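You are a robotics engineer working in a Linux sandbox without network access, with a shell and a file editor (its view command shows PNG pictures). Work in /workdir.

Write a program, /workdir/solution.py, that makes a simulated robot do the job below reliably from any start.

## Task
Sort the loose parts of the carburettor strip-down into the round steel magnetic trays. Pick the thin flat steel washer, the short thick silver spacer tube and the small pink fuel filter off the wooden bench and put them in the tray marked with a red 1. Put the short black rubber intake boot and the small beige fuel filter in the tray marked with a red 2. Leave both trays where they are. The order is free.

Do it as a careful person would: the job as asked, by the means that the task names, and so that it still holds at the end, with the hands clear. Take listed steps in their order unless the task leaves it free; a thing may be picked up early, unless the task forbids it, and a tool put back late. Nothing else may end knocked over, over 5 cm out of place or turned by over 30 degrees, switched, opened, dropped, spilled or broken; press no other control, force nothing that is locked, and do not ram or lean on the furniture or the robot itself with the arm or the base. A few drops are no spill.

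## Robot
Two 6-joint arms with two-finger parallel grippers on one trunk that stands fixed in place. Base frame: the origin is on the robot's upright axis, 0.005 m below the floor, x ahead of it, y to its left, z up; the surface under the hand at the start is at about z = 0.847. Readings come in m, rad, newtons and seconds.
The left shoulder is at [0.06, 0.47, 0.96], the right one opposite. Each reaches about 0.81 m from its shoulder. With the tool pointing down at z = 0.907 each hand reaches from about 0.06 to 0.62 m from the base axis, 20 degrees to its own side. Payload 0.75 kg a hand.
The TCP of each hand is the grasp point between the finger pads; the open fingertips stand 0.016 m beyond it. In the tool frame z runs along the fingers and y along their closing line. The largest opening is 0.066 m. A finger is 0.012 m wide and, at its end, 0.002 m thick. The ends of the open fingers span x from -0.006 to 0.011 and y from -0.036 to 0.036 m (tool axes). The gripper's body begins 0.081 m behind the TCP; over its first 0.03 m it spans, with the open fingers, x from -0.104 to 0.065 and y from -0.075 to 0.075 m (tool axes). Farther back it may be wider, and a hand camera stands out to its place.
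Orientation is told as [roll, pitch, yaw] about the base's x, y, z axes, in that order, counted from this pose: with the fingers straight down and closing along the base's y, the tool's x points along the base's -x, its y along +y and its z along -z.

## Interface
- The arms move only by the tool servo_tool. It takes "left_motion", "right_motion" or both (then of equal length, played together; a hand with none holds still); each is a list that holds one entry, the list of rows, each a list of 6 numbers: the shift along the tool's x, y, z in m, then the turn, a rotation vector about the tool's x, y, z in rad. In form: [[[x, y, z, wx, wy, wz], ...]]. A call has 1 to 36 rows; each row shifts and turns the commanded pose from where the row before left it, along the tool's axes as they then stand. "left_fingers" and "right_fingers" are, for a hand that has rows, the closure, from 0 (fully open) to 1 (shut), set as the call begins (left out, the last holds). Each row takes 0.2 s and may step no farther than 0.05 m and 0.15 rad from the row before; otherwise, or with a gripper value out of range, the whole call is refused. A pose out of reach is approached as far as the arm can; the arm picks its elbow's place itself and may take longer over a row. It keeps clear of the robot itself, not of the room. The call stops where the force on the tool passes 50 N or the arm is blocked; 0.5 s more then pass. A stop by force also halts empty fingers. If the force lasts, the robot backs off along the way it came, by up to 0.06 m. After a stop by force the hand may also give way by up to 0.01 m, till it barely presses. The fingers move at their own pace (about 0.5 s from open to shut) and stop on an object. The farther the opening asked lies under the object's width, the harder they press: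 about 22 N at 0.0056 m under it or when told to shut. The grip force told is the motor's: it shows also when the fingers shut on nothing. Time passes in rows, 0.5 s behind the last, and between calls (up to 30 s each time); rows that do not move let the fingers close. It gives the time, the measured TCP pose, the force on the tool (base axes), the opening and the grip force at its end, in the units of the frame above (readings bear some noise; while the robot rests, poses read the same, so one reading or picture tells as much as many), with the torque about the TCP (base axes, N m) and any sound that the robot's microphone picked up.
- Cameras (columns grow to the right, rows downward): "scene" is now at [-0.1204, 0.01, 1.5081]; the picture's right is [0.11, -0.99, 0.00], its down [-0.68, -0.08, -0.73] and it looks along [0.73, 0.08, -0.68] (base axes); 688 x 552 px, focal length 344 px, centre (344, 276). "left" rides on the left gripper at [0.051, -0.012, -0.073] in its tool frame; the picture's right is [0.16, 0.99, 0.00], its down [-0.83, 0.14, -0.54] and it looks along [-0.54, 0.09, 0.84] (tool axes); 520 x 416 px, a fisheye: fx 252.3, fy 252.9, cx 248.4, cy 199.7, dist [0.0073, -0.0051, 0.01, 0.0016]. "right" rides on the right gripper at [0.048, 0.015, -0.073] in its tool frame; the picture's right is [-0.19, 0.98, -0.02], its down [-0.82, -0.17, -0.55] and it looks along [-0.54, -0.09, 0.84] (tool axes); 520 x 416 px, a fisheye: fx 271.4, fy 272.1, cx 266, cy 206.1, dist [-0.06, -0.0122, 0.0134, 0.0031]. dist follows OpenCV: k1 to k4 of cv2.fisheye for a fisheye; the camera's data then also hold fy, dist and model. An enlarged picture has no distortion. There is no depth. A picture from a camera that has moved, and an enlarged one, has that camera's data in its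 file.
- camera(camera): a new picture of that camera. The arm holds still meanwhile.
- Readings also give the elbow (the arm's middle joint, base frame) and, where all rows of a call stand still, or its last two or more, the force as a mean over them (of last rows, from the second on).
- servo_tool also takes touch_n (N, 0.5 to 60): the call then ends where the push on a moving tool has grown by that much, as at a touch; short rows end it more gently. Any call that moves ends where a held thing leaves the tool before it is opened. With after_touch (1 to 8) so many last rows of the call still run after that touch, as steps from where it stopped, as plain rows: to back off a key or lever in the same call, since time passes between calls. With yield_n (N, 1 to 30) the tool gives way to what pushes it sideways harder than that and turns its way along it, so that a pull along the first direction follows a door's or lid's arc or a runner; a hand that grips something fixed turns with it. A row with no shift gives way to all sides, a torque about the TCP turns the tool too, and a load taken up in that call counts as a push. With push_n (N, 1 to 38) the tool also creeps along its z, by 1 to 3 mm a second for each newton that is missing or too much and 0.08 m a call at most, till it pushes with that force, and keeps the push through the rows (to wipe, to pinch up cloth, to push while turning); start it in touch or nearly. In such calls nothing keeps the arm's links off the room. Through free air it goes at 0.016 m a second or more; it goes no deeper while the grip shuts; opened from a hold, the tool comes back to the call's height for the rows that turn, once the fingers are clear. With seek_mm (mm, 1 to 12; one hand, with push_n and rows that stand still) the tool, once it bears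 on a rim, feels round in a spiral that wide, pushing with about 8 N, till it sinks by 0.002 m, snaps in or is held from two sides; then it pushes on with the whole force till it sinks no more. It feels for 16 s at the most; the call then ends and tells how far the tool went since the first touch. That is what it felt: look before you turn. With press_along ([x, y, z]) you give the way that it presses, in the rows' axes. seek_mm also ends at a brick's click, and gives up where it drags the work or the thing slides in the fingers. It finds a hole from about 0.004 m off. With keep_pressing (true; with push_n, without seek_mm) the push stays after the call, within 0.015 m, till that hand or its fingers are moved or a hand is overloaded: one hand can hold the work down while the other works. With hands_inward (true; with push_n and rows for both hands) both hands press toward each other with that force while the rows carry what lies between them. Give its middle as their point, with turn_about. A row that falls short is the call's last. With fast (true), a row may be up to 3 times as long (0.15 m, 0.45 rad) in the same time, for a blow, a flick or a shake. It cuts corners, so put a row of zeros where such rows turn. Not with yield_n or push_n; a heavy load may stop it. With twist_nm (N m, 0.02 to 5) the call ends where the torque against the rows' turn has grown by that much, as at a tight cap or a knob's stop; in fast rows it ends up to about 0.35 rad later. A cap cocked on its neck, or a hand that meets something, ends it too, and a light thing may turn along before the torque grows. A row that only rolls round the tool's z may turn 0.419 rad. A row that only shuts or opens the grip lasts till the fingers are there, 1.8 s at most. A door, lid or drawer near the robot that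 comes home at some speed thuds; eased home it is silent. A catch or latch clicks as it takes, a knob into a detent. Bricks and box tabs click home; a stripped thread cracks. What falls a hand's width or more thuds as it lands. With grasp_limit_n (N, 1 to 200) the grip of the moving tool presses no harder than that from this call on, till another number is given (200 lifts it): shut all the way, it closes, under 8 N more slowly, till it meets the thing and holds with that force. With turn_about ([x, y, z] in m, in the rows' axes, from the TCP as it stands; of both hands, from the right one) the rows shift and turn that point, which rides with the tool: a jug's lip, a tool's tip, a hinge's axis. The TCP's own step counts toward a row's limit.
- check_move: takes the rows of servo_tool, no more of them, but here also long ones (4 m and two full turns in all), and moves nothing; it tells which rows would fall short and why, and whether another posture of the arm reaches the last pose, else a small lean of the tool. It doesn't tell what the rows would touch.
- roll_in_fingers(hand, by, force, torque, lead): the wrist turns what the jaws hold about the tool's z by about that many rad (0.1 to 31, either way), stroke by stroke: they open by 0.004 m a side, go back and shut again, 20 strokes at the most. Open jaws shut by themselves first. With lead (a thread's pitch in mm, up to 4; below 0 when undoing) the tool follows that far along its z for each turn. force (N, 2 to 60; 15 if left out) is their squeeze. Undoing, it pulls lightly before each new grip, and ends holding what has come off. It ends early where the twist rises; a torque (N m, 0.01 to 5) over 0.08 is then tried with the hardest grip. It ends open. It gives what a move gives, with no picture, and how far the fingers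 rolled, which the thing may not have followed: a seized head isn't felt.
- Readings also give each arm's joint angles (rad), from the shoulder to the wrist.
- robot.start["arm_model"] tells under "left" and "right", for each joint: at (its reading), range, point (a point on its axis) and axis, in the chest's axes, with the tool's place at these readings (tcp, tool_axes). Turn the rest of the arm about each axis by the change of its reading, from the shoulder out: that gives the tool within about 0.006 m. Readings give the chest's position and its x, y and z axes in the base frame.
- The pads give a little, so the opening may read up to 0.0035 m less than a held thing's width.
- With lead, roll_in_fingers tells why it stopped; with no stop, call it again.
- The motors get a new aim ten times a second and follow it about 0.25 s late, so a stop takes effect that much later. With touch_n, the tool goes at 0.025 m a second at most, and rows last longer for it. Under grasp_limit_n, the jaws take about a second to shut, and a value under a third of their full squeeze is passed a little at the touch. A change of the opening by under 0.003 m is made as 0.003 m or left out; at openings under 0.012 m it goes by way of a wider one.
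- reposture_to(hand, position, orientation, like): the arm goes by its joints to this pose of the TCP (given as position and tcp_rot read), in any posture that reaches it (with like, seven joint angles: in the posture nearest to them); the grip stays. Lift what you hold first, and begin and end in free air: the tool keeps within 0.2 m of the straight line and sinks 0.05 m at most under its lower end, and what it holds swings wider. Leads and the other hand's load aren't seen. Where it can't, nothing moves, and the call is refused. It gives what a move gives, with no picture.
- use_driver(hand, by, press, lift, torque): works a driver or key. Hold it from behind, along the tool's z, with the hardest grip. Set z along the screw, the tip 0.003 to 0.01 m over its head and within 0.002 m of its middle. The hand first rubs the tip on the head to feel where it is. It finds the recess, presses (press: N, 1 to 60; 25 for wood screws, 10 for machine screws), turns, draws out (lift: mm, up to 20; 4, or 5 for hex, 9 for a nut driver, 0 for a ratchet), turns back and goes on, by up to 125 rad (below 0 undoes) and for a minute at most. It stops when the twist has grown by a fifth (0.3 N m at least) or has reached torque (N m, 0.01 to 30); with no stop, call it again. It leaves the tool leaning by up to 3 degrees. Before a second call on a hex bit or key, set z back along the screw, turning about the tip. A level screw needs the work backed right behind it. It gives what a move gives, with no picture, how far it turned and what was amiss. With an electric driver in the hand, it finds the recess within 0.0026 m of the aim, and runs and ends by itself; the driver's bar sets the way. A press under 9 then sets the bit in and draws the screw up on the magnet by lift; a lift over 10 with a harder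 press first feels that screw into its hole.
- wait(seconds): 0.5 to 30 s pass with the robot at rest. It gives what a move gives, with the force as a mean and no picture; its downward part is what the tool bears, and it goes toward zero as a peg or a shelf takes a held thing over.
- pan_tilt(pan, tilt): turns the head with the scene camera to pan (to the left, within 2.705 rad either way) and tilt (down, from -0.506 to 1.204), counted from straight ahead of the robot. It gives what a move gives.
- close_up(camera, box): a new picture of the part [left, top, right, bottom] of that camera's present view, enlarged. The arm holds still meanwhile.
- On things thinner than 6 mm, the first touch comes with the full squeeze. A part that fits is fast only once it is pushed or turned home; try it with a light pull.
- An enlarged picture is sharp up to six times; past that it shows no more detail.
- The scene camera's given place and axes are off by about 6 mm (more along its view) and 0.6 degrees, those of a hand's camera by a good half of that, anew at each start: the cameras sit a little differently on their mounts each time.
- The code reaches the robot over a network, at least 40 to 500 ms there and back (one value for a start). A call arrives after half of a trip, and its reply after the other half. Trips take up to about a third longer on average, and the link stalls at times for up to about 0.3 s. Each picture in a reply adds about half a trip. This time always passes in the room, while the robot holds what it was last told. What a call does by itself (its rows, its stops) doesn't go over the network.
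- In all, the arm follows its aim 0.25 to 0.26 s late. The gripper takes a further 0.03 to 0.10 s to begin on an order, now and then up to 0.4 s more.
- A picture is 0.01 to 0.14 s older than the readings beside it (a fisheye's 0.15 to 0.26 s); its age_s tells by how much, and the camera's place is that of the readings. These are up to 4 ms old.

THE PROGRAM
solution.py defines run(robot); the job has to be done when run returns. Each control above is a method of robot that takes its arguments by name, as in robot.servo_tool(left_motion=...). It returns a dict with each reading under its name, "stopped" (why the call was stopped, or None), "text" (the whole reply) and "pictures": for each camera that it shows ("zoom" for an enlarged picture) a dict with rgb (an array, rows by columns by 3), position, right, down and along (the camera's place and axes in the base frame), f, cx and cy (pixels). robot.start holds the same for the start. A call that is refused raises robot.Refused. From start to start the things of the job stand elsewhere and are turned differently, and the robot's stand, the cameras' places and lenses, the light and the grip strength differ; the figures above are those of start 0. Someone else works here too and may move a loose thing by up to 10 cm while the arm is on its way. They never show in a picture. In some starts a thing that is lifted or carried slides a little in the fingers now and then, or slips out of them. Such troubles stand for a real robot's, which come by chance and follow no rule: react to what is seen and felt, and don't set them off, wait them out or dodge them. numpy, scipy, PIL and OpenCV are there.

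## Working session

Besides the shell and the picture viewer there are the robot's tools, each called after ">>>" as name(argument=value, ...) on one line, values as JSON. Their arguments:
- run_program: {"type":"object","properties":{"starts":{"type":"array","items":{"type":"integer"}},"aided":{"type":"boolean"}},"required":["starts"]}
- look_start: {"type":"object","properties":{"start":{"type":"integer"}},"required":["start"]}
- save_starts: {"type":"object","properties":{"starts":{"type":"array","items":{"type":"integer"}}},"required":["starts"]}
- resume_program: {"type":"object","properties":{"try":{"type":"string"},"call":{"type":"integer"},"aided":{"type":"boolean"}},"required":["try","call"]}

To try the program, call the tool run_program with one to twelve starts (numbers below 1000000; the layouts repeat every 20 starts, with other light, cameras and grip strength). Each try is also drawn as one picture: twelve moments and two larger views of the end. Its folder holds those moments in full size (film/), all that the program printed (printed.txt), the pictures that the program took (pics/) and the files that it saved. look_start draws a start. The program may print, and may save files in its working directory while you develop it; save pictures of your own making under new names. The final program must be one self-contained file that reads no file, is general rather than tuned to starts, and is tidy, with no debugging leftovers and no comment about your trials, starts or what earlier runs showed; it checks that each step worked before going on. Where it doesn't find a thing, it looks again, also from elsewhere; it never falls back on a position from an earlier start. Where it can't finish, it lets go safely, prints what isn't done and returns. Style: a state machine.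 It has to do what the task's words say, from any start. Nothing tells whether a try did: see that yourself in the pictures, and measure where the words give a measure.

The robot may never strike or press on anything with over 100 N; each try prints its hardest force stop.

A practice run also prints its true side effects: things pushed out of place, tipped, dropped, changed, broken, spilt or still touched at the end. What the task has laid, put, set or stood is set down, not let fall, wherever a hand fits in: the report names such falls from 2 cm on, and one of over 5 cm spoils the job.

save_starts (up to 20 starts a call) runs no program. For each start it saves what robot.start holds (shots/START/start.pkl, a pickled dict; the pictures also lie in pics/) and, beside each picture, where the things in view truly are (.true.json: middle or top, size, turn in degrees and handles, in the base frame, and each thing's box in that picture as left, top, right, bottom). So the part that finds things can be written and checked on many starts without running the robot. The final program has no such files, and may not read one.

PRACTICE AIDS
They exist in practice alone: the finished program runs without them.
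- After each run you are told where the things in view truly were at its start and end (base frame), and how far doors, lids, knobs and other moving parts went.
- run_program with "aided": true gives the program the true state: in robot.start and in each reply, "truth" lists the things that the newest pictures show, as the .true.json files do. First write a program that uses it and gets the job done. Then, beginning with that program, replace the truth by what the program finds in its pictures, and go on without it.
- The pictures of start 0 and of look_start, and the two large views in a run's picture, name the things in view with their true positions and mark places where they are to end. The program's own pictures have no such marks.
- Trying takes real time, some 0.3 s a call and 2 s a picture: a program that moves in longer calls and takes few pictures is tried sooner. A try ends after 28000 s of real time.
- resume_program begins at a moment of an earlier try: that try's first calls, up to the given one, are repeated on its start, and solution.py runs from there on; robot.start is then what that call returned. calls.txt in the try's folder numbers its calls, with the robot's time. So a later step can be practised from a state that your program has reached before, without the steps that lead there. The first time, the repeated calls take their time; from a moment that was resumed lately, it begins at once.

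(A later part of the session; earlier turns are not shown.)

```bash
cd /workdir && wc -l src/*.py && cat src/70_job.py
```

```text
  109 src/10_base.py
  147 src/20_bench.py
  288 src/30_things.py
  205 src/35_find.py
  258 src/40_arm.py
  109 src/50_survey.py
  198 src/60_plan.py
  349 src/70_job.py
 1663 total


GRIP_FORCE, PINCH_FORCE = 10, 14
MOST_APPROACHES = 12
HOVER = 0.1


class State(Enum):
    SURVEY = auto()
    MEASURE = auto()
    CHOOSE = auto()
    SEARCH = auto()
    APPROACH = auto()
    GRASP = auto()
    CARRY = auto()
    RELEASE = auto()
    CHECK = auto()
    RECOVER = auto()
    FINISH = auto()
    DONE = auto()


class Job:
    """The state machine. Each state has a method of its name, which returns the next state."""

    def __init__(self, robot):
        self.robot = robot
        self.arms = [Arm(robot, name) for name in HANDS]
        self.top = np.clip(max(arm.read.position[2] for arm in self.arms), 1.15, 1.21)
        self.scene = View.of(robot.start["pictures"]["scene"])
        self.bench = self.grip = self.place = self.hand_over = None
        self.entered, self.approaches, self.lifts, self.trays_missed = (Counter() for _ in range(4))
        self.surveyed = self.scaled = self.sure_of_height = False
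        self.breadth, self.leads, self.not_set_down = 0.35, [], set()

    def run(self):
        state = State.SURVEY
        while state is not State.DONE:
            self.entered[state] += 1
            try:
                state = getattr(self, state.name.lower())()
            except self.robot.Refused as refusal:
                print(f"A call was refused in {state.name}: {refusal}")
                state = State.RECOVER if self.entered[State.RECOVER] < 5 else State.DONE
        for name in self.unsorted():
            print(f"Not done: the {name} is not known to be in tray {KINDS[name].tray}.")
        for name in self.not_set_down:
            print(f"Not done: the {name} slipped out of the fingers and has not been set down since.")

    def survey(self):
        """Maps the bench with the scene camera."""
        survey, eye = Survey(self.robot, self.arms, self.robot.start["pictures"]["scene"]), self.scene.position
        interest = survey.interest([self.bench.z] if self.bench else [0.83, 0.99], self.breadth)
        self.scene, self.surveyed = survey.take(interest, self.top, 0.004 / self.breadth), True
        self.scene.position = eye
        return self.take_stock() if self.bench else State.MEASURE

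    def measure(self):
        """Finds the bench's height from where a hand's camera and the scene camera see the same wood."""
        middle = self.scene.at_height(self.scene.lens[:2, 2], 0.9)
        for swing, arm in product((0, 0.4, -0.4), sorted(self.arms, key=lambda arm: distance(arm.shoulder, middle))):
            self.make_room(arm)
            aim = arm.from_polar(bearing(middle - arm.shoulder) + swing, 0.36, self.top, lean_y=-0.3)
            arm.follow([aim, aim])
            arm.calibrate()
            z = bench_height(self.scene, arm)
            if z is not None:
                self.bench = Bench(self.scene, z, [arm.shoulder for arm in self.arms])
                return self.take_stock()
        return State.FINISH

    def choose(self):
        """Picks the next part and the hold on it, or decides to look again, and more widely."""
        bench = self.bench
        missing = any(name not in bench.parts for name in KINDS) or any(digit not in bench.trays for digit in TRAYS)
        if missing and self.leads:
            return State.SEARCH
        if any(self.wants_moving(name) and self.plan(bench.parts[name], self.arms) for name in KINDS):
            return State.APPROACH
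        if not self.surveyed:
            return State.SURVEY
        if not missing or self.breadth > 0.7:
            return State.FINISH
        ahead = about_z(bearing(self.scene.axes[2]))[:2, :2]
        self.leads = [bench.middle + ahead @ offset for offset in product((-0.12, 0.05), (0.3, 0.1, -0.1, -0.3))]
        self.breadth, self.surveyed = 1.5 * self.breadth, False
        return State.SEARCH

    def search(self):
        """Looks with a hand's camera at the next place where something that is missing may be."""
        xy = self.leads.pop(0)
        arm, view = self.look_down_on(xy)
        if view:
            if any(digit not in self.bench.trays for digit in TRAYS):
                self.bench.note_trays(view, xy, 0.25)
            for name in [name for name in KINDS if name not in self.bench.parts]:
                self.spot(arm, view, name)
        return State.CHOOSE

    def approach(self):
        """Goes over the part and makes sure that it is still there."""
        arm, bench, name = self.grip.arm, self.bench, self.grip.part.name
        self.approaches[name] += 1
        self.surveyed = False
        if not self.travel(arm, viewing_pose(arm, self.grip.pose, bench.z + HOVER)):
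            return State.CHOOSE
        arm.calibrate()
        view = self.localise(arm, 0.06) or arm.look()
        if not (self.confirm(arm, name) or self.spot(arm, view, name)):
            bench.refute(name)
            return State.SURVEY
        moved = distance(bench.parts[name].xy, self.grip.part.xy) > 0.02
        return State.GRASP if not moved and self.plan(bench.parts[name], [arm]) else State.CHOOSE

    def grasp(self):
        """Takes a last look from just above the part, closes on it and lifts it."""
        grip, bench = self.grip, self.bench
        arm, part = grip.arm, grip.part
        self.travel(arm, grip.pose.at_height(bench.z + HOVER))
        if arm.settle(grip.pose.moved(0.03 * UP), opening=grip.opening):
            located = self.localise(arm, 0.02)
            seen = self.confirm(arm, part.name)
            if seen and (part.upright or abs(wrapped(seen.yaw - part.yaw, np.pi)) < 0.6):
                if self.reach_down(arm, grip.pose.moved(seen.centre - part.centre), located):
                    arm.rest(6, opening=0, grasp_limit_n=PINCH_FORCE if part.flat else GRIP_FORCE)
                    if self.holding():
                        seen = bench.parts.pop(part.name)
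                        self.grip = grip.as_closed(arm.pose.position, seen)
                        self.lifts[part.name] += 1
                        self.not_set_down.add(part.name)
                        arm.load = self.grip.load
                        arm.rise(bench.z + HOVER)
                        return State.CARRY
        self.let_go(arm, grip.opening)
        return State.CHOOSE

    def carry(self):
        """Brings the part over its tray, and plans its place there by what the hand's camera shows."""
        arm, digit = self.grip.arm, KINDS[self.grip.part.name].tray
        self.place = self.plan_place()
        if not self.bring(viewing_pose(arm, self.place.pose, self.carrying_height())):
            return State.SURVEY
        self.sure_of_height = self.localise(arm, 0.05) is not None and self.scaled
        if self.bench.trays[digit].holds(self.place.part.xy):
            missed = not self.inspect_tray(arm, digit)
            self.trays_missed[digit] += missed
            if missed and self.trays_missed[digit] < 3:
                self.place, self.sure_of_height = self.grip, False
            else:
                self.place = self.plan_place()
        return State.RELEASE if self.bring(self.place.pose.at_height(self.carrying_height())) else State.SURVEY

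    def release(self):
        """Sets the part down and lets go of it."""
        arm, place, name = self.place.arm, self.place, self.place.part.name
        arm.settle(place.pose.moved(0.035 * UP))
        margin = 0.004 if self.holding() and self.sure_of_height and place.pose.pitch < VIEWING_PITCH else 0.012
        if self.has_lost_part() or arm.lower(place.pose.moved(margin * UP)) + margin > 0.018 and self.has_lost_part():
            return State.SURVEY
        arm.bear_down()
        self.let_go(arm, place.opening)
        self.bench.parts[name] = place.part
        self.not_set_down.remove(name)
        return State.CHECK if self.bench.is_sorted(name) else State.CHOOSE if self.hand_over else State.SURVEY

    def check(self):
        """Looks whether the part lies in its tray."""
        arm, bench, name = self.place.arm, self.bench, self.place.part.name
        pose = viewing_pose(arm, self.place.pose, bench.z + HOVER + 0.02)
        arm.go(pose, pose, opening=MAX_OPENING)
        self.inspect_tray(arm, KINDS[name].tray)
        return State.CHOOSE if bench.parts[name].score else State.SURVEY

    def recover(self):
        """Sets down what a hand holds, so that the job can be taken up afresh."""
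        for arm in self.arms:
            if len(arm.load):
                arm.bear_down()
                self.let_go(arm, self.grip.opening)
        return State.SURVEY if self.entered[State.RECOVER] < 4 else State.FINISH

    def finish(self):
        for arm in self.arms:
            arm.follow([arm.aim.at_height(self.top)], opening=MAX_OPENING)
        return State.DONE

    def take_stock(self):
        """Enters the newest survey. What it lacks may be one of its doubtful finds, or lie in or behind a tray."""
        bench, eye = self.bench, self.scene.position[:2]
        bench.note_scene(self.scene)
        self.leads = [part.xy for part in bench.doubtful]
        self.leads += [tray.xy + 0.04 * heading(bearing(tray.xy - eye)) for _, tray in sorted(bench.trays.items())]
        return State.CHOOSE

    def unsorted(self):
        return [name for name in KINDS if not (self.bench and self.bench.is_sorted(name))]

    def wants_moving(self, name):
        """True for a part that is outside its tray, has fallen into it or has come to rest on its wall."""
        part, tray = self.bench.parts.get(name), self.bench.trays.get(KINDS[name].tray)
        if not part or not tray or self.approaches[name] >= MOST_APPROACHES:
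            return False
        on_wall = distance(part.xy, tray.xy) > 0.53 * tray.radius and not part.flat
        return not tray.holds(part.xy) or name in self.not_set_down or on_wall and self.approaches[name] < 4

    def plan(self, part, arms):
        """Plans the hold on a part. If no arm reaches both it and its tray, it is first laid where the other can take it."""
        bench = self.bench
        self.grip, self.hand_over = plan_grip(bench, arms, part, InTray(bench.trays[KINDS[part.name].tray])), None
        if bench.is_sorted(part.name) and part.name not in self.not_set_down:
            return self.grip is not None and self.grip.cost < 30
        for arm in arms:
            if not self.grip:
                self.hand_over = HandOver(bench, self.arms, self.other(arm))
                self.grip = plan_grip(bench, [arm], part, self.hand_over)
        return self.grip is not None

    def plan_place(self):
        """Where to set the held part down; back where it was if nowhere else will do."""
        tray = self.bench.trays[KINDS[self.grip.part.name].tray]
        return plan_release(self.bench, self.grip, self.hand_over or InTray(tray)) or self.grip

    def carrying_height(self):
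        """The TCP's height at which the held part passes over a tray's rim."""
        return self.bench.z + 0.05 + self.place.arm.sag + self.place.pose.position[2] - self.place.part.base

    def reach_down(self, arm, pose, located):
        """Brings the open fingers beside the part, for a flat one right onto the bench. Tells whether they got there."""
        if not self.grip.part.flat:
            return arm.lower(pose) < (0.005 if self.scaled else 0.008)
        camera = arm.pose.place(arm.mount[1])[2] - self.bench.z
        arm.lower(pose.moved((0.004 if self.scaled else 0.008) * UP))
        arm.bear_down(min(2 + self.approaches[self.grip.part.name], 6), level=True)
        early = arm.pose.position[2] - pose.position[2]
        if located and not self.scaled and abs(early) < 0.012:
            self.rescale(1 - early / camera, arm, pose)
            return abs(early) < 0.005
        return early < 0.012

    def rescale(self, factor, arm, pose):
        """Gives the map its true scale, now that an arm which it showed at pose has felt the bench."""
        self.bench.rescale(factor, pose.position, arm.read.position)
        for each in self.arms:
            each.shift = np.zeros(3)
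        self.scaled = True

    def holding(self):
        return 0.55 * self.grip.width < self.grip.arm.opening < self.grip.width + (0.001 if self.grip.part.flat else 0.006)

    def has_lost_part(self):
        """Tells whether the part has slipped out of the fingers; if so, the hand is made ready again."""
        arm = self.grip.arm
        if arm.slipped:
            arm.rest(6)
            arm.slipped = False
        lost = arm.opening < 0.003
        if lost:
            print(f"The {self.grip.part.name} slipped out of the fingers.")
            arm.rise(self.bench.z + HOVER)
            self.let_go(arm, MAX_OPENING)
        return lost

    def bring(self, pose):
        """Takes the held part to pose. Tells whether it is still in the fingers."""
        arm = self.grip.arm
        for _ in range(3):
            if self.has_lost_part():
                return False
            if self.travel(arm, pose) and not arm.slipped:
                break
        return True

    def let_go(self, arm, opening):
        arm.rest(4, opening=opening)
        arm.load, arm.slipped = NOTHING, False
        arm.rise(self.bench.z + HOVER)

    def other(self, arm):
        return next(each for each in self.arms if each is not arm)

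    def make_room(self, arm):
        """Takes the other arm to its own side."""
        other = self.other(arm)
        if other.aim.position[2] < self.top - 0.02 or other.side * other.to_polar(other.aim)[0] < 0.3:
            other.park(other.from_polar(0.4 * other.side, 0.28, self.top))

    def travel(self, arm, pose):
        """Takes a hand over everything on the way to pose. Tells whether it got there."""
        self.make_room(arm)
        if arm.aim.position[2] > self.top - 0.02:
            arm.follow([arm.from_polar(arm.to_polar(pose)[0], 0.3, self.top)])
        z = min(safe_height(self.bench, arm, pose), self.top - 0.03)
        arm.go(arm.pose.at_height(max(z, arm.pose.position[2])), pose.at_height(z), pose, pose, step=0.02 if len(arm.load) else 0.03)
        return arm.is_at(pose, arm.sag + 0.015)

    def look_down_on(self, xy):
        point = np.append(xy, self.bench.z + 0.02)
        options = [(strain(arm, pose), arm, pose) for arm in self.arms for pose in reach_over(arm, point)]
        cost, arm, pose = min(options, key=lambda option: option[0])
        if np.isfinite(cost) and self.travel(arm, viewing_pose(arm, pose, self.bench.z + 0.14)):
            arm.rest(opening=MAX_OPENING)
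            return arm, self.localise(arm, 0.06)
        return arm, None

    def localise(self, arm, slack):
        """Corrects an arm's pose by what its camera sees of the wood. Returns that view, or None."""
        view = localise(self.scene, arm.look(), self.bench.z, slack)
        if view:
            arm.correct(view)
            cast = cast_against(self.scene, view, self.bench.z)
            view.remove_cast(cast)
            arm.cast = arm.cast + cast
        return view

    def confirm(self, arm, name, guess=None):
        """Looks closely at where a part is thought to be, and enters it if it is there."""
        guess = guess or self.bench.parts[name]
        part = self.bench.confirm(arm.look_at(guess.centre), guess)
        if part:
            self.bench.parts[name] = part
            self.bench.clutter.leave_out([part])
        return part

    def spot(self, arm, view, name):
        """Looks for a part anywhere in a hand's view, and then closely at what is most like it."""
        bench = self.bench
        candidates = list(bench.candidates_on_wood(Plan(view, arm.pose.position, 0.22, bench.z, 0.0015), name))
        for tray in bench.trays.values():
            if self.lifts[name] and distance(tray.xy, arm.pose.position) < 0.12:
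                candidates += bench.candidates_in(tray, arm.look_at(np.append(tray.xy, tray.floor), 0.065), name)
        return any(self.confirm(arm, name, replace(guess, score=0)) for guess in likeliest(candidates))

    def inspect_tray(self, arm, digit):
        """Enters where a tray and the parts in it now are. Tells whether the tray is about where it was."""
        bench, tray = self.bench, self.bench.trays[digit]
        view = arm.look_at(np.append(tray.xy, tray.floor), 0.09)
        seen = fit_tray(view, tray, 0.03, [tray.size])
        in_sight = sample(view.valid, view.project(seen.outline(view.position)[0])).mean()
        if seen.score < max(0.2, 0.5 * in_sight):
            return False
        bench.trays[digit] = replace(tray, xy=seen.xy)
        for part in [replace(part, xy=part.xy + seen.xy - tray.xy) for part in bench.parts.values() if tray.holds(part.xy)]:
            found = bench.confirm(view, part) or convincing(bench.candidates_in(seen, view, part.name))
            bench.parts[part.name] = found or part
        return True


def run(robot):
    Job(robot).run()
```

```bash
cd /workdir && cat src/40_arm.py
```

```text
FINGERTIP = np.array([0.0025, 0.0, 0.016])
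WRIST_SPAN = 0.601
FINGER = np.array([FINGERTIP + [x * (0.005 + 0.33 * depth), y * min(0.002 + 0.43 * depth, 0.03), -depth]
                   for depth, x, y in product((0, 0.004, 0.008, 0.013, 0.02, 0.03, 0.04, 0.055, 0.075), (-1, 0, 1), (0, 1))])
HAND_BODY = np.array([*product((-0.03, 0, 0.03), np.linspace(-0.078, 0.078, 11), [-0.077]),
                      *product((0.045, 0.063), np.linspace(-0.03, 0.03, 5), (-0.066, -0.085, -0.11)),
                      *product((-0.115, -0.09, -0.065), (-0.03, 0, 0.03), [-0.098]),
                      *product((-0.045, 0.045), (-0.04, 0, 0.04), (-0.15, -0.2))])
WIDE_BOX = (-0.85, -0.68, 0.85, 0.28)
FINGER_BOX = (-0.52, -0.42, 0.52, 0.32)
NOTHING = np.zeros((0, 3))


def finger_points(opening):
    """Points on each of the two fingers, in the tool frame."""
    return [(FINGER + [0, opening / 2, 0]) * [1, side, 1] for side in (-1, 1)]


def finger_edges(opening):
    """The outline of both fingertips as the hand's camera sees it, in the tool frame."""
    edges = []
    for side in (-1, 1):
        near, far = (FINGERTIP + [x, side * opening / 2, 0] for x in (0.005, -0.005))
        outer = near + [0, side * 0.0019, 0]
        for start, end in ((outer + [0.0037, side * 0.0077, -0.018], outer), (near, far),
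                           (far, far + [-0.0087, side * 0.0024, -0.025])):
            points, steps = line(start, end, 14)
            edges.append((points[2:-2], side * steps[2:-2]))
    return joined(edges)


def fit_mount(view, opening):
    """A hand's view with the pose in the tool frame that suits the fingers' outline, and the share that fits."""
    points, steps = finger_edges(opening)
    light = blur(colours(view.rgb)[..., 0], 1.0)
    along = view.project(points + steps) - view.project(points)
    outward = along[:, ::-1] * [-1, 1] / np.linalg.norm(along, axis=1, keepdims=True)
    shifts = np.stack(np.meshgrid(*[np.linspace(-0.012, 0.012, 25)] * 3), axis=-1).reshape(-1, 1, 3)
    pixels = view.project(points - shifts)
    contrast = np.clip(sample(light, pixels + 4 * outward) - sample(light, pixels - 4 * outward), -0.4, 0.4)
    doubt = np.repeat([0.004, 0.005], 3)
    change = np.append(shifts[contrast.mean(axis=1).argmax(), 0], np.zeros(3)) / doubt

    def changed(by):
        shift, turn = np.split(by * doubt, 2)
        return View(view.rgb, view.lens, view.axes @ turned_by(turn).T, view.position + shift)

    for reach in (6, 4, 4):
        across = changed(change).project(points) + np.linspace(-reach, reach, 81)[:, None, None] * outward
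        rise = sample(np.exp(light), across + outward) - sample(np.exp(light), across - outward)
        found = across[rise.argmax(axis=0), np.arange(len(points))]
        fit = least_squares(lambda by: np.append(((changed(by).project(points) - found) * outward).sum(axis=1), by),
                            change, loss="soft_l1")
        change = fit.x
    return changed(change), np.mean(np.abs(fit.fun[:-6]) < 1)


class Arm:
    """One arm: its readings, the pose it was last told, and how far its hand truly lies from the readings."""

    def __init__(self, robot, name):
        self.robot, self.name = robot, name
        self.side = 1 if name == "left" else -1
        model = robot.start["arm_model"][name]
        joints = np.array(model["point"])
        self.shoulder = robot.start["chest position"] + joints[1]
        self.upper, self.fore, self.hand = np.linalg.norm(np.diff([*joints[1::2], model["tcp"]], axis=0), axis=1)
        self.note(robot.start)
        self.aim, self.aim_known = self.read, True
        self.shift, self.turn = np.zeros(3), np.eye(3)
        self.camera = robot.start["pictures"][name]
        eye = View.of(self.camera)
        self.mount = (eye.axes @ self.read.axes, (eye.position - self.read.position) @ self.read.axes)
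        self.mount_fit = 0.0
        self.cast = np.zeros(2)
        self.load, self.slipped, self.sag = NOTHING, False, 0.035

    def note(self, reply):
        axes = Rotation.from_euler("xyz", reply[f"{self.name}_tcp_rot"]).as_matrix() @ FINGERS_DOWN
        self.read = Pose(np.array(reply[f"{self.name}_position"]), axes)
        self.opening = reply[f"{self.name}_grip_width"]
        self.borne = reply[f"{self.name}_force"][2]
        self.joints = list(reply[f"{self.name}_joint angles"])

    @property
    def pose(self):
        """Where the hand truly is, on the scene camera's map."""
        return Pose(self.read.position + self.shift, self.turn @ self.read.axes)

    def reading_for(self, pose):
        return Pose(pose.position - self.shift, self.turn.T @ pose.axes)

    def wrist(self, pose):
        return pose.position - self.hand * pose.axes[:, 2]

    def elbow(self, pose):
        along = self.wrist(pose) - self.shoulder
        span = np.linalg.norm(along)
        along /= span
        across = UP - along * along[2]
        ahead = min(self.upper, (span ** 2 + self.upper ** 2 - self.fore ** 2) / (2 * span))
        return self.shoulder + ahead * along + np.sqrt(self.upper ** 2 - ahead ** 2) * across / np.linalg.norm(across)

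    def to_polar(self, pose):
        """The wrist's bearing and distance from the shoulder, the TCP's height, and the hand's lean and twist."""
        wrist = self.wrist(pose) - self.shoulder
        local = about_z(-bearing(wrist)) @ pose.axes @ FINGERS_DOWN
        lean = np.cross(UP, local[:, 2])
        lean *= np.arccos(np.clip(local[2, 2], -1, 1)) / max(np.linalg.norm(lean), 1e-9)
        twist = bearing((turned_by(-lean) @ local)[:, 0])
        return np.array([bearing(wrist), np.hypot(*wrist[:2]), pose.position[2], *lean[:2], twist])

    def from_polar(self, azimuth, radius, z, lean_x=0.0, lean_y=0.0, twist=0.0):
        """The pose with these polar measures, drawn in as far as the arm's length asks."""
        axes = about_z(azimuth) @ turned_by([lean_x, lean_y, 0]) @ about_z(twist) @ FINGERS_DOWN
        rise = z - self.hand * axes[2, 2] - self.shoulder[2]
        radius = min(radius, np.sqrt(WRIST_SPAN ** 2 - rise ** 2))
        return Pose(np.append(self.shoulder[:2] + radius * heading(azimuth) + self.hand * axes[:2, 2], z), axes)

    def path(self, aims, step):
        """Poses a row apart that swing about the shoulder from the last aim through these."""
        path = [self.aim]
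        for aim in aims:
            start, end = self.to_polar(path[-1]), self.to_polar(aim)
            coarse = [self.from_polar(*polar) for polar in np.linspace(start, end, 7)]
            strides = np.linalg.norm(rows_along(coarse).reshape(-1, 2, 3), axis=-1) / [step, 0.13]
            count = int(6 * strides.max()) + 1
            path += [self.from_polar(*polar) for polar in np.linspace(start, end, count + 1)[1:]]
        return path

    def follow(self, aims, step=0.03, opening=None, **options):
        """Leads the aim through these poses. Returns why the arm stopped short of the last, or None."""
        if opening is not None:
            options[f"{self.name}_fingers"] = float(np.clip(1 - opening / MAX_OPENING, 0, 1))
        path = self.path(aims, step)
        for first in range(0, len(path) - 1, 36):
            part = path[first:first + 37]
            reply = self.robot.servo_tool(**{f"{self.name}_motion": [rows_along(part).tolist()]}, **options)
            self.note(reply)
            self.aim = part[-1]
            self.slipped |= "left the tool" in reply["text"]
            short = "out of reach" in reply["text"]
            self.aim_known &= not (short or reply["stopped"])
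            if reply["stopped"] or short and (np.abs(rows_along([self.read, self.aim])) > np.repeat([0.03, 0.1], 3)).any():
                self.aim = self.read
                return reply["stopped"] or "the arm fell short"
            self.sag = np.clip(self.aim.position[2] - self.read.position[2], self.sag, 0.06)
        return None

    def go(self, *poses, **options):
        """Takes the hand through these true poses, to within its sag."""
        return self.follow([self.reading_for(pose) for pose in poses], **options)

    def steer(self, pose, **options):
        """Aims past a true pose nearby by as much as the hand now trails its aim, which makes up for its sag."""
        goal = self.reading_for(pose)
        lag = np.clip(self.aim.position - self.read.position, -0.018, 0.05)
        twist = np.clip(rotation_vector(self.aim.axes @ self.read.axes.T), -0.07, 0.07)
        aim = Pose(goal.position + lag, turned_by(twist) @ goal.axes)
        return self.follow([aim, aim], **options)

    def is_at(self, pose, near, level=0.2):
        shift, turn = rows_along([self.pose, pose]).reshape(2, 3)
        return np.linalg.norm(shift) < near and abs(turn[0]) < level

    def settle(self, pose, **options):
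        """Brings the hand to a true pose in free air. Tells whether it got near."""
        for _ in range(6):
            self.steer(pose, step=0.015, **options)
            if self.is_at(pose, 0.003, 0.008):
                break
        return self.is_at(pose, 0.012)

    def lower(self, pose):
        """Eases the hand down to a true pose, or until something bears it. Returns how far above it stays."""
        above = np.inf
        for _ in range(10):
            stopped = self.steer(pose, step=0.005)
            before, above = above, self.pose.position[2] - pose.position[2]
            if stopped or above < 0.0015 or (self.borne > 9 and before - above < 0.001):
                break
        return above

    def bear_down(self, force=2, level=False):
        """Lets the hand sink until it rests lightly on what is below; with level, on both fingertips."""
        roll = 0
        for _ in range(6):
            before = self.read.position[2]
            aim = Pose(self.aim.position, self.aim.axes @ turned_by([roll, 0, 0]))
            self.follow([aim] * 8, push_n=force, press_along=(-UP @ aim.axes).tolist())
            sunk, roll = before - self.read.position[2], level * self.pose.axes[2, 1]
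            self.aim, self.aim_known = self.aim.moved(-sunk * UP), False
            if sunk < 0.001 and abs(roll) < 0.007:
                break

    def rise(self, z):
        """Lifts the hand into free air. If a stop or a push has left the aim in doubt, it is set anew there."""
        self.follow([self.aim.at_height(max(self.aim.position[2], z - self.shift[2]))], step=0.012)
        if not self.aim_known:
            orientation = Rotation.from_matrix(self.aim.axes @ FINGERS_DOWN).as_euler("xyz")
            with suppress(self.robot.Refused):
                self.note(self.robot.reposture_to(hand=self.name, position=self.aim.position.tolist(),
                                                  orientation=orientation.tolist(), like=self.joints))
                self.aim_known = True

    def park(self, aim):
        """Rises, drawing the hand in, and swings round to a high aim."""
        azimuth, radius, z, *_ = self.to_polar(self.aim)
        top = aim.position[2]
        self.follow([self.aim.at_height(min(z + 0.05, top)), self.from_polar(azimuth, min(radius, 0.33), top), aim])

    def rest(self, rows=2, **options):
        return self.follow([self.aim] * rows, **options)

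    def photograph(self, box):
        """An enlarged picture of this box (in rad) of the hand's camera, with its pose in the tool frame."""
        height, width = self.camera["rgb"].shape[:2]
        corners = np.reshape(box, (2, 2)) * self.camera["f"] + [self.camera["cx"], self.camera["cy"]]
        corners = np.clip(corners, 0, [width, height]).astype(int)
        view = View.of(self.robot.close_up(camera=self.name, box=corners.ravel().tolist())["pictures"]["zoom"])
        return View(view.rgb, view.lens, *self.mount)

    def calibrate(self):
        """Finds how the camera truly sits on the hand, from where it sees the empty fingers."""
        if self.mount_fit < 0.85:
            self.rest(3, opening=0.04)
            view, fit = fit_mount(self.photograph(FINGER_BOX), self.opening)
            if fit > max(self.mount_fit, 0.6):
                self.mount, self.mount_fit = (view.axes, view.position), fit

    def look(self, box=WIDE_BOX):
        """What the hand's camera sees past the fingers and their load, with its pose on the map."""
        view, pose = self.photograph(box), self.pose
        view.remove_cast(self.cast)
        clouds = [view.project(points) for points in (*finger_points(self.opening), self.load) if len(points)]
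        fingers = filled_hulls(view.valid.shape, clouds, 0.015 * view.lens[0, 0])
        return View(view.rgb, view.lens, view.axes @ pose.axes.T, pose.place(view.position), np.uint8(~fingers))

    def look_at(self, point, half=0.045):
        """An enlarged look at what lies within half of a point."""
        ray = self.mount[0] @ ((point - self.pose.position) @ self.pose.axes - self.mount[1])
        angles = np.clip(heading(bearing(ray)) * np.arctan2(np.hypot(*ray[:2]), ray[2]), [-0.8, -0.6], [0.8, 0.6])
        spread = np.clip(half / np.linalg.norm(ray), 0.17, 0.6)
        return self.look([*(angles - spread), *(angles + spread)])

    def correct(self, view):
        """Takes this as the true pose of the hand's camera."""
        axes = view.axes.T @ self.mount[0]
        self.turn = axes @ self.read.axes.T
        self.shift = view.position - axes @ self.mount[1] - self.read.position


def rows_along(path):
    """The steps from each pose to the next, in the tool's axes."""
    return np.array([np.append((b.position - a.position) @ a.axes, rotation_vector(a.axes.T @ b.axes))
                     for a, b in zip(path, path[1:])])
```

```bash
cd /workdir && cat src/60_plan.py && cat overlay.py
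```

```text
PITCHES = np.radians(np.arange(0, 61, 5))
VIEWING_PITCH = np.radians(36)
TWISTS = np.radians(np.arange(-90, 91, 15))


@dataclass(frozen=True, eq=False)
class Hold:
    """A hand's pose at a part where it is taken or set down, the part's width there and the fingers' play beside it."""

    arm: Arm
    pose: Pose
    part: Part
    width: float
    play: float
    cost: float

    @property
    def opening(self):
        return min(self.width + 2 * self.play, MAX_OPENING)

    @property
    def load(self):
        """The part's surface in the tool frame."""
        return (self.part.hull() - self.pose.position) @ self.pose.axes

    def as_closed(self, position, seen):
        """The hold once the fingers have closed at this position and have centred the part that was seen."""
        across = heading(self.pose.closing)
        xy = seen.xy + across * (across @ (position[:2] - seen.xy))
        return replace(self, pose=Pose(position, self.pose.axes), part=replace(self.part, xy=xy, base=seen.base))


class InTray:
    """A tray as a target. A part goes best to one side of the middle, which leaves room for the next."""

    OFFSETS = {(0, 0.018): 0, (0.012, 0.018): 0.6, (-0.012, 0.018): 0.6, (0, 0.024): 1, (0, 0.008): 2,
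               (0.018, 0.024): 2.5, (-0.018, 0.024): 2.5, (0.024, 0): 3}

    def __init__(self, tray):
        self.middle = np.append(tray.xy, tray.floor)

    def spots(self, yaw):
        """The places, with their costs, for a part that lies along yaw."""
        return [(self.middle[:2] + side * about_z(yaw)[:2, :2] @ offset, cost)
                for side, (offset, cost) in product((-1, 1), self.OFFSETS.items())]


class HandOver:
    """The bench between the things on it as a target, for one arm to leave a part there and the taker to fetch it."""

    def __init__(self, bench, arms, taker):
        places = [thing.xy for thing in (*bench.parts.values(), *bench.trays.values())]
        points = [np.append(xy, bench.z) for pair in combinations(places, 2) for xy in np.linspace(*pair, 7)[1:-1]]
        rated = [(sum(min(strain(arm, pose) for pose in reach_over(arm, point)) for arm in arms), point)
                 for point in points if all(distance(point, tray.xy) > tray.radius + 0.04 for tray in bench.trays.values())]
        self.rated = sorted(rated, key=lambda spot: spot[0])[:20] or [(np.inf, points[0])]
        self.middle, self.taker = self.rated[0][1], taker

    def spots(self, yaw):
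        """The places, with their costs, for a part that lies along yaw."""
        return [(point[:2], cost + (wrapped(yaw - bearing(point - self.taker.shoulder), np.pi) / 0.6) ** 2) for cost, point in self.rated]


def hand_axes(closing, pitch):
    """The tool's axes when it closes level along this bearing and leans with its camera's side down."""
    return about_z(closing - np.pi / 2) @ turned_by([0, -pitch, 0]) @ FINGERS_DOWN


def viewing_pose(arm, pose, z):
    """A pose at height z from which the hand's camera sees past the fingers what lies under pose."""
    axes = hand_axes(pose.closing, min(pose.pitch, VIEWING_PITCH))
    return Pose(arm.wrist(pose) + arm.hand * axes[:, 2] + 0.03 * np.cross(UP, axes[:, 1]), axes).at_height(z)


def strain(arm, pose):
    """How awkward a pose is for an arm; infinite beyond its reach."""
    reading = arm.reading_for(pose)
    _, radius, _, lean_x, lean_y, twist = arm.to_polar(reading)
    span = np.linalg.norm(arm.wrist(reading) - arm.shoulder)
    if span > WRIST_SPAN - 0.002 or radius < 0.15 or abs(twist) > 2.2:
        return np.inf
    excesses = np.maximum([(span - 0.53) / 0.03, (0.25 - radius) / 0.04, (pose.pitch - 0.87) / 0.07], 0)
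    return np.sum(np.square([*excesses, lean_x / 0.4, lean_y / 0.45, twist / 1.2]))


def clash(bench, pose, opening, floor, name=None, load=NOTHING):
    """How badly the hand and its load crowd anything that rises above floor, but the named part."""
    points = pose.place(np.concatenate([*finger_points(opening), HAND_BODY, load]))
    things = [*bench.trays.values(), *(part for part in bench.parts.values() if part.name != name)]
    around = np.column_stack([heading(np.arange(6) * np.pi / 3), -np.ones(6)])
    cost = 0
    for margin, weight in ((0, 20), (0.003, 4), (0.007, 1)):
        near = (points[:, None] + margin * around).reshape(-1, 3)
        depth = max(np.max(thing.top_over(near) - np.maximum(near[:, 2], floor), initial=0) for thing in things) if things else 0
        cost += weight * (np.sqrt(depth / 0.005) + np.sqrt(bench.clutter.intrusion(near) / 0.05))
    return cost


def by_cost(holds):
    return sorted((hold for hold in holds if np.isfinite(hold.cost)), key=lambda hold: hold.cost)


def ranked(bench, holds, loaded=False):
    """The holds within reach, best first once it counts what they would touch."""
    rated = []
    for hold in by_cost(holds)[:400]:
        while rated and rated[0].cost <= hold.cost:
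            yield rated.pop(0)
        cost = clash(bench, hold.pose, hold.opening, hold.part.base, hold.part.name, hold.load if loaded else NOTHING)
        rated = by_cost([*rated, replace(hold, cost=hold.cost + cost)])
    yield from rated


def ways_to_close(arm, part):
    """Bearings along which the fingers can close on a part, each with the part's yaw once held, its width and a cost."""
    if part.upright:
        square = bearing(part.xy - arm.shoulder[:2]) + np.pi / 2
        return [(square + twist, square + twist - (0 if part.flat else np.pi / 2), 2 * part.radius, part.flat * (twist / 0.7) ** 2)
                for twist in TWISTS]
    across = [(part.yaw + side + skew, part.yaw + skew, 2 * part.radius, (skew / 0.18) ** 2)
              for side, skew in product((-np.pi / 2, np.pi / 2), (0, -0.2, 0.2, -0.4, 0.4))]
    by_ends = [(part.yaw + side, part.yaw, part.length + 2 * part.spigot, 8 if part.spigot else 4) for side in (0, np.pi)]
    return across + by_ends


def grip_point(part, pitch):
    """The point of the tool frame that lies at the part's centre when the fingers hold it.

    A flat part is pinched with the fingertips on the bench, and a standing one above what sticks out at its foot.
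    """
    if part.flat:
        x, held_at, tips_at = min(0.003, 0.011 * pitch), part.height / 2, 0
    elif part.upright:
        x, held_at, tips_at = 0, 0.7 * part.height, 0.4 * part.height
    else:
        x, held_at, tips_at = 0, part.height / 2, 0.003
    depth = (held_at - tips_at - (0.005 - x) * np.sin(pitch)) / np.cos(pitch)
    return FINGERTIP + [x, 0, -depth] + (held_at - part.height / 2) * np.array([np.sin(pitch), 0, np.cos(pitch)])


def tilt_cost(part, tilt):
    """The cost of setting a part down tilted by this much; a standing one would topple."""
    return (tilt / (0.07 if part.upright and not part.flat else 0.25)) ** 2


def reach_over(arm, point):
    """For each pitch, the hand's pose at a point with its fingers leaning away from the shoulder."""
    return [Pose(point, hand_axes(bearing(point - arm.shoulder) + np.pi / 2, pitch)) for pitch in PITCHES]


def grips(arm, part, goal):
    """The ways for an arm to take a part, with a cost that counts the stretch to the point goal."""
    goal = goal + 0.012 * np.append(heading(bearing(arm.shoulder - goal)), 0)
    at_goal = np.array([strain(arm, pose) for pose in reach_over(arm, goal)])
    for pitch, (closing, yaw, width, cost) in product(PITCHES, ways_to_close(arm, part)):
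        axes = hand_axes(closing, pitch)
        pose = Pose(part.centre - axes @ grip_point(part, pitch), axes)
        cost += strain(arm, pose) + np.min(at_goal + tilt_cost(part, PITCHES - pitch)) + part.flat * (pitch / 0.2) ** 2
        for play, tight in ((0.008, 0), (0.004, 2)):
            yield Hold(arm, pose, replace(part, yaw=yaw), width, play, cost + tight)


def plan_grip(bench, arms, part, target):
    """The best hold on a part from which it can also be set down well at target; or None."""
    tried = {}
    for grip in ranked(bench, [grip for arm in arms for grip in grips(arm, part, target.middle + 0.02 * UP)]):
        if len(tried) == 8 or any(other.cost <= grip.cost for other in tried.values()):
            break
        manner = (grip.arm.name, grip.width, round(grip.pose.pitch / 0.16))
        if manner not in tried:
            place = plan_release(bench, grip, target)
            tried[manner] = replace(grip, cost=grip.cost + max(0, place.cost - 8) if place else np.inf)
    return next(iter(by_cost(tried.values())), None)


def plan_release(bench, grip, target):
    """The best hold for setting a held part down at target; or None."""
    arm, load, floor, holds = grip.arm, grip.load, target.middle[2], []
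    for pitch, closing in product(PITCHES, bearing(target.middle - arm.shoulder) + np.pi / 2 + TWISTS):
        axes, yaw = hand_axes(closing, pitch), grip.part.yaw + closing - grip.pose.closing
        lowest = np.min(np.concatenate([load, FINGER]) @ axes[2])
        for xy, cost in target.spots(yaw):
            pose = Pose(np.append(xy - axes[:2] @ load.mean(axis=0), floor - lowest), axes)
            cost += strain(arm, pose) + tilt_cost(grip.part, pitch - grip.pose.pitch)
            holds.append(Hold(arm, pose, replace(grip.part, xy=xy, base=floor, yaw=yaw, score=0), grip.width, 0.003, cost))
    return next(ranked(bench, holds, loaded=True), None)


def safe_height(bench, arm, pose):
    """The least height, from that of pose up, at which the hand clears everything on its way there, even if it sags."""
    for z in pose.position[2] + np.arange(0, 0.17, 0.02):
        start, end = (arm.to_polar(each.at_height(z - arm.sag)) for each in (arm.pose, pose))
        way = [arm.from_polar(*polar) for polar in np.linspace(start, end, 20)]
        if max(clash(bench, each, MAX_OPENING, bench.z, load=arm.load) for each in way) < 1:
            break
    return z


# ---- development overlay
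import pickle, traceback
np.set_printoptions(precision=1,suppress=True,linewidth=200)
_L=[]; _S=[]
def log(*a): _L.append(' '.join(str(x) for x in a))
def say(*a): log('!!',*a); _S.append(' '.join(str(x) for x in a))
def _wrap(cls,name,after,before=lambda *a,**k:None):
    f=getattr(cls,name)
    def g(self,*a,**k):
        b=before(self,*a,**k); r=f(self,*a,**k); after(self,r,b,*a,**k); return r
    setattr(cls,name,g)
def _hold(h):
    p=h.arm.to_polar(h.pose); return f"{h.arm.name[0]} {h.part.name} p{np.degrees(h.pose.pitch):.0f} tw{np.degrees(p[5]):.0f} r{p[1]:.3f} w{h.width*1e3:.0f}+{h.play*1e3:.0f} c{h.cost:.1f}"
_T=[]
def _state(n):
    def after(j,r,b):
        x=''
        if n in('survey','measure','search') and j.bench:
            B=j.bench; x=f"z{B.z:.3f} s{B.size:.2f} {''.join(sorted(B.trays))} "+' '.join(f"{k[:4]}{p.score:.2f}@{p.xy[0]:.3f},{p.xy[1]:.3f}" for k,p in B.parts.items())
        if n=='survey':
            v=j.scene; k=j.entered[State.SURVEY]
            pickle.dump(dict(mosaic=(cv2.imencode('.jpg',v.rgb,[1,97])[1],v.lens,v.axes,v.position,v.valid[::2,::2])),open(f'scene{k}.pkl','wb'))
        if r in(State.APPROACH,State.GRASP): x=_hold(j.grip)
        if n=='grasp': x=f'opening {j.grip.arm.opening}'
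        if r is State.RELEASE: x=_hold(j.place)+f' opening {j.grip.arm.opening}'
        if n=='check':
            p=j.bench.parts.get(j.place.part.name)
            if p: x=f"{p.score:.2f} moved {distance(p.xy,j.place.part.xy)*1e3:.0f} off {distance(p.xy,j.bench.trays[KINDS[p.name].tray].xy)*1e3:.0f}"
        log(f'== {n} -> {r.name}',x)
        usual={'survey':'MEASURE CHOOSE','measure':'CHOOSE','choose':'APPROACH SURVEY FINISH','approach':'GRASP','grasp':'CARRY','carry':'RELEASE','release':'CHECK','check':'CHOOSE','finish':'DONE'}
        if r.name not in usual.get(n,''): say(n,j.grip.part.name[:5] if j.grip else '','->',r.name)
    _wrap(Job,n,after)
for _s in State:
    if _s is not State.DONE: _state(_s.name.lower())
def _err(a,pose):
    R=about_z(a.to_polar(pose)[0]); return f"{(a.pose.position-pose.position)@R*1e3}{np.degrees(rows_along([pose,a.pose])[0,3:])} lag{(a.read.position-a.aim.position)@R*1e3} F{a.reply[a.name+'_force']}"
def _note(a,r,b,reply):
    a.reply=reply; x=[l for l in reply['text'].split('\n') if not l.startswith(('t:','left_','right_','chest','head')) and 'joints allow' not in l]
    if x: log('   text',reply['t'],' | '.join(x)[:400])
_wrap(Arm,'note',_note)
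_wrap(Arm,'rise',lambda a,r,b,z:log('  rise',b,a.aim_known,'lag',(a.read.position-a.aim.position)*1e3),lambda a,z:a.aim_known)
_wrap(Job,'holding',lambda j,r,b:(log if r else say)('  holding',r,j.grip.arm.reply['t'],j.grip.arm.opening,j.grip.arm.reply[j.grip.arm.name+'_grip_force']))
_wrap(Arm,'follow',lambda a,r,b,*x,**k:r and say('stop',a.reply['t'],r[:75],a.reply[a.name+'_force']))
_wrap(Arm,'settle',lambda a,r,b,pose,**k:log('  settle',r,_err(a,pose)))
_wrap(Arm,'lower',lambda a,r,b,pose,**k:log('  lower',a.reply['t'],_err(a,pose)))
_wrap(Arm,'bear_down',lambda a,r,b,*x,**k:log('  bear',_err(a,b),f'roll{np.degrees(a.pose.axes[2,1]):.1f}'),lambda a,*x,**k:a.pose)
_wrap(Arm,'calibrate',lambda a,r,b:b[0]<.85 and (log if a.mount_fit>=.85 else say)('  cal',a.name,(a.mount[1]-b[1])*1e3,round(a.mount_fit,2)),lambda a:(a.mount_fit,a.mount[1]))
_wrap(Job,'travel',lambda j,r,b,a,pose,*x:(log if r else say)('  travel',r,_err(a,pose)))
_wrap(Job,'localise',lambda j,r,b,a,*x:log('  loc',_err(a,b).split(' lag')[0],'wrist',(a.wrist(a.pose)-a.wrist(b))*1e3) if r else say('noloc',j.grip and j.grip.part.name[:5],x),lambda j,a,*x:a.pose)
_wrap(Job,'rescale',lambda j,r,b,f,a,p:log('  rescale',round(f,3),f'z{j.bench.z:.3f}',' '.join(f"{k[:4]}@{p.xy[0]:.3f},{p.xy[1]:.3f}" for k,p in j.bench.parts.items())))
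_wrap(Job,'inspect_tray',lambda j,r,b,a,d:r or say('tray missed',d))
_V=[]
def _conf(B,r,b,view,part):
    q=r or B.rate(view,part,.012)
    if view is not B.scene: _V.append((dict(view.__dict__,rgb=cv2.imencode('.png',view.rgb)[1],valid=cv2.imencode('.png',view.valid)[1]),q.__dict__,{k:t.__dict__ for k,t in B.trays.items()},{k:t.__dict__ for k,t in B.parts.items()},B.z))
    log('  confirm',len(_V)-1 if view is not B.scene else 'scene',part.name,bool(r),f'{q.score:.2f}',(q.xy-part.xy)*1e3)
_wrap(Bench,'confirm',_conf)
def run(robot):
    try: Job(robot).run()
    except Exception: print(traceback.format_exc()[-900:])
    open('log.txt','w').write('\n'.join(_L)); pickle.dump(_V,open('views.pkl','wb')); print('; '.join(_S)[:700])
```

```bash
cd /workdir && python3 wl.py 020; wc runs/020_start27/log.txt; cat wl.py
```

```text
OK   020_15 l p5 tw0 r0.452 | L[-0.1 -1.1 0.8][-0. 0.3 -0.1] Fz 6.0] B[0.6 0.1 -6.2][-0. -0.2 0.1] Fz 4.7] roll0.0 rs0.975 0.0168
OK   020_17 l p5 tw0 r0.550 | L[-0.1 0.3 0.1][0. 0. 0.2] Fz 6.0] B[0.3 0.3 -4.2][-0. -0.1 -0.2] Fz 8.3] roll0.0 rs0.964 0.0154
OK   020_19 l p0 tw0 r0.454 | L[0.2 -0.4 -0.2][0.1 -0.1 0.1] Fz 5.7] B[0.4 0.1 -4.3][0. -0.1 -0. ] Fz 9.0] roll-0.1 rs0.968 0.0147
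OK   020_25 l p0 tw-0 r0.434 | L[0.9 -1.4 1. ][-0.4 -0.1 0.5] Fz 7.4] B[0.6 0.4 -8.7][0.3 -0.1 0. ] Fz 13.0] roll0.2 rs0.997 0.0172
MISS 020_27 l p0 tw30 r0.267 | L[-0.8 -1.2 0.7][-0.1 0. -0. ] Fz 7.7] B[0.5 0.1 -16.8][0. -0.1 0.1] Fz 11.6] roll0.0 rs1.066 0.0312
OK   020_27 l p0 tw15 r0.286 | L[0.1 0.4 -1.2][-0.1 -0.1 -0.1] Fz 5.9] B[-0.1 -0.2 -3.2][0.1 -0.1 -0. ] Fz 8.8] roll-0.0 0.0
OK   020_27 l p0 tw0 r0.285 | L[0.3 -0.1 -0.1][-0.1 -0.1 -0.1] Fz 6.7] B[-0.4 0. -4.2][0. -0.1 -0. ] Fz 9.0] roll0.1 0.0148
OK   020_27 l p0 tw0 r0.369 | L[-2.3 0.7 0.2][0.2 0.2 0.2] Fz 6.2] B[0.4 0.3 -4.5][0. -0.2 -0. ] Fz 9.0] roll-0.2 0.0
OK   020_27 l p0 tw0 r0.361 | L[-1.1 0.6 0.8][0.1 0.1 0.1] Fz 6.7] B[0. 0. -4.9][0. -0. 0.2] Fz 8.6] roll-0.1 0.0148
OK   020_27 l p0 tw-0 r0.369 | L[-0.5 -1.1 -0.2][0.3 0.2 0.1] Fz 6.0] B[0.6 -0.1 -4.1][-0.3 -0.2 -0. ] Fz 11.6] roll0.0 0.0148
MISS 020_31 l p5 tw-0 r0.452 | L[0.1 0.3 1.3][0.1 -0.4 0.1] Fz 5.6] B[-0.5 0.3 -17.7][-0. -0.6 0.1] Fz 11.9] roll-0.0 rs1.076 0.034
OK   020_31 l p5 tw0 r0.480 | L[-1.4 0.2 -0.2][0.1 -0.1 -0.1] Fz 5.5] B[0.4 -0. -3.9][-0.1 -1.4 0.2] Fz 11.8] roll0.1 0.0175
OK   020_32 l p20 tw-0 r0.547 | L[0.2 0.7 -5.3][0.2 0.4 -0.1] Fz 6.8] B[-0.2 0.2 -4.2][-0.1 -0.5 0. ] Fz 9.3] roll-0.1 rs1.016 0.0166
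MISS 020_36 r p0 tw0 r0.356 | L[0. 1.3 -0.4][0. 0.2 -0.1] Fz 4.9] B[0.8 -0.5 -13.8][0.1 -0.1 -0.1] Fz 7.6] roll-0.1 rs1.051 0.0339
OK   020_36 r p0 tw-0 r0.372 | L[-0.2 0.2 -0.1][-0.1 0.1 0.1] Fz 2.4] B[0.7 -0.3 -3.7][0.1 -0.1 0.2] Fz 8.9] roll0.0 0.0171
  296  3075 17899 runs/020_start27/log.txt
import sys,glob,re
for d in sorted(sum([glob.glob(f'runs/{a}_start*') for a in sys.argv[1:]],[])):
    try: L=open(d+'/log.txt').read().split('\n')
    except: continue
    on=False
    for l in L:
        if l.startswith('== approach -> GRASP') and 'washer' in l: on=True; s=d[5:].replace('_start','_')+' '+' '.join(l.split()[4:9])
        elif on and l.startswith('  lower'): s+=' | L'+re.sub(r'\s+',' ',l[l.index('['):l.index(' lag')])+' Fz'+l.split(',')[-1]
        elif on and l.startswith('  bear'): s+=' B'+re.sub(r'\s+',' ',l[l.index('['):l.index(' lag')])+' Fz'+l.split(',')[-1]
        elif on and l.startswith('  level'): s+=' V'+re.sub(r'\s+',' ',l[l.index('['):l.index(' lag')])+' Fz'+l.split(',')[-1]
        elif on and l.startswith('  rescale'): s+=' rs'+l.split()[1]
        elif on and l.startswith('== grasp'): on=False; print(('OK  ' if 'CARRY' in l else 'MISS'),s.replace('washer ','').replace('[ ','['),l.split()[-1])
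```

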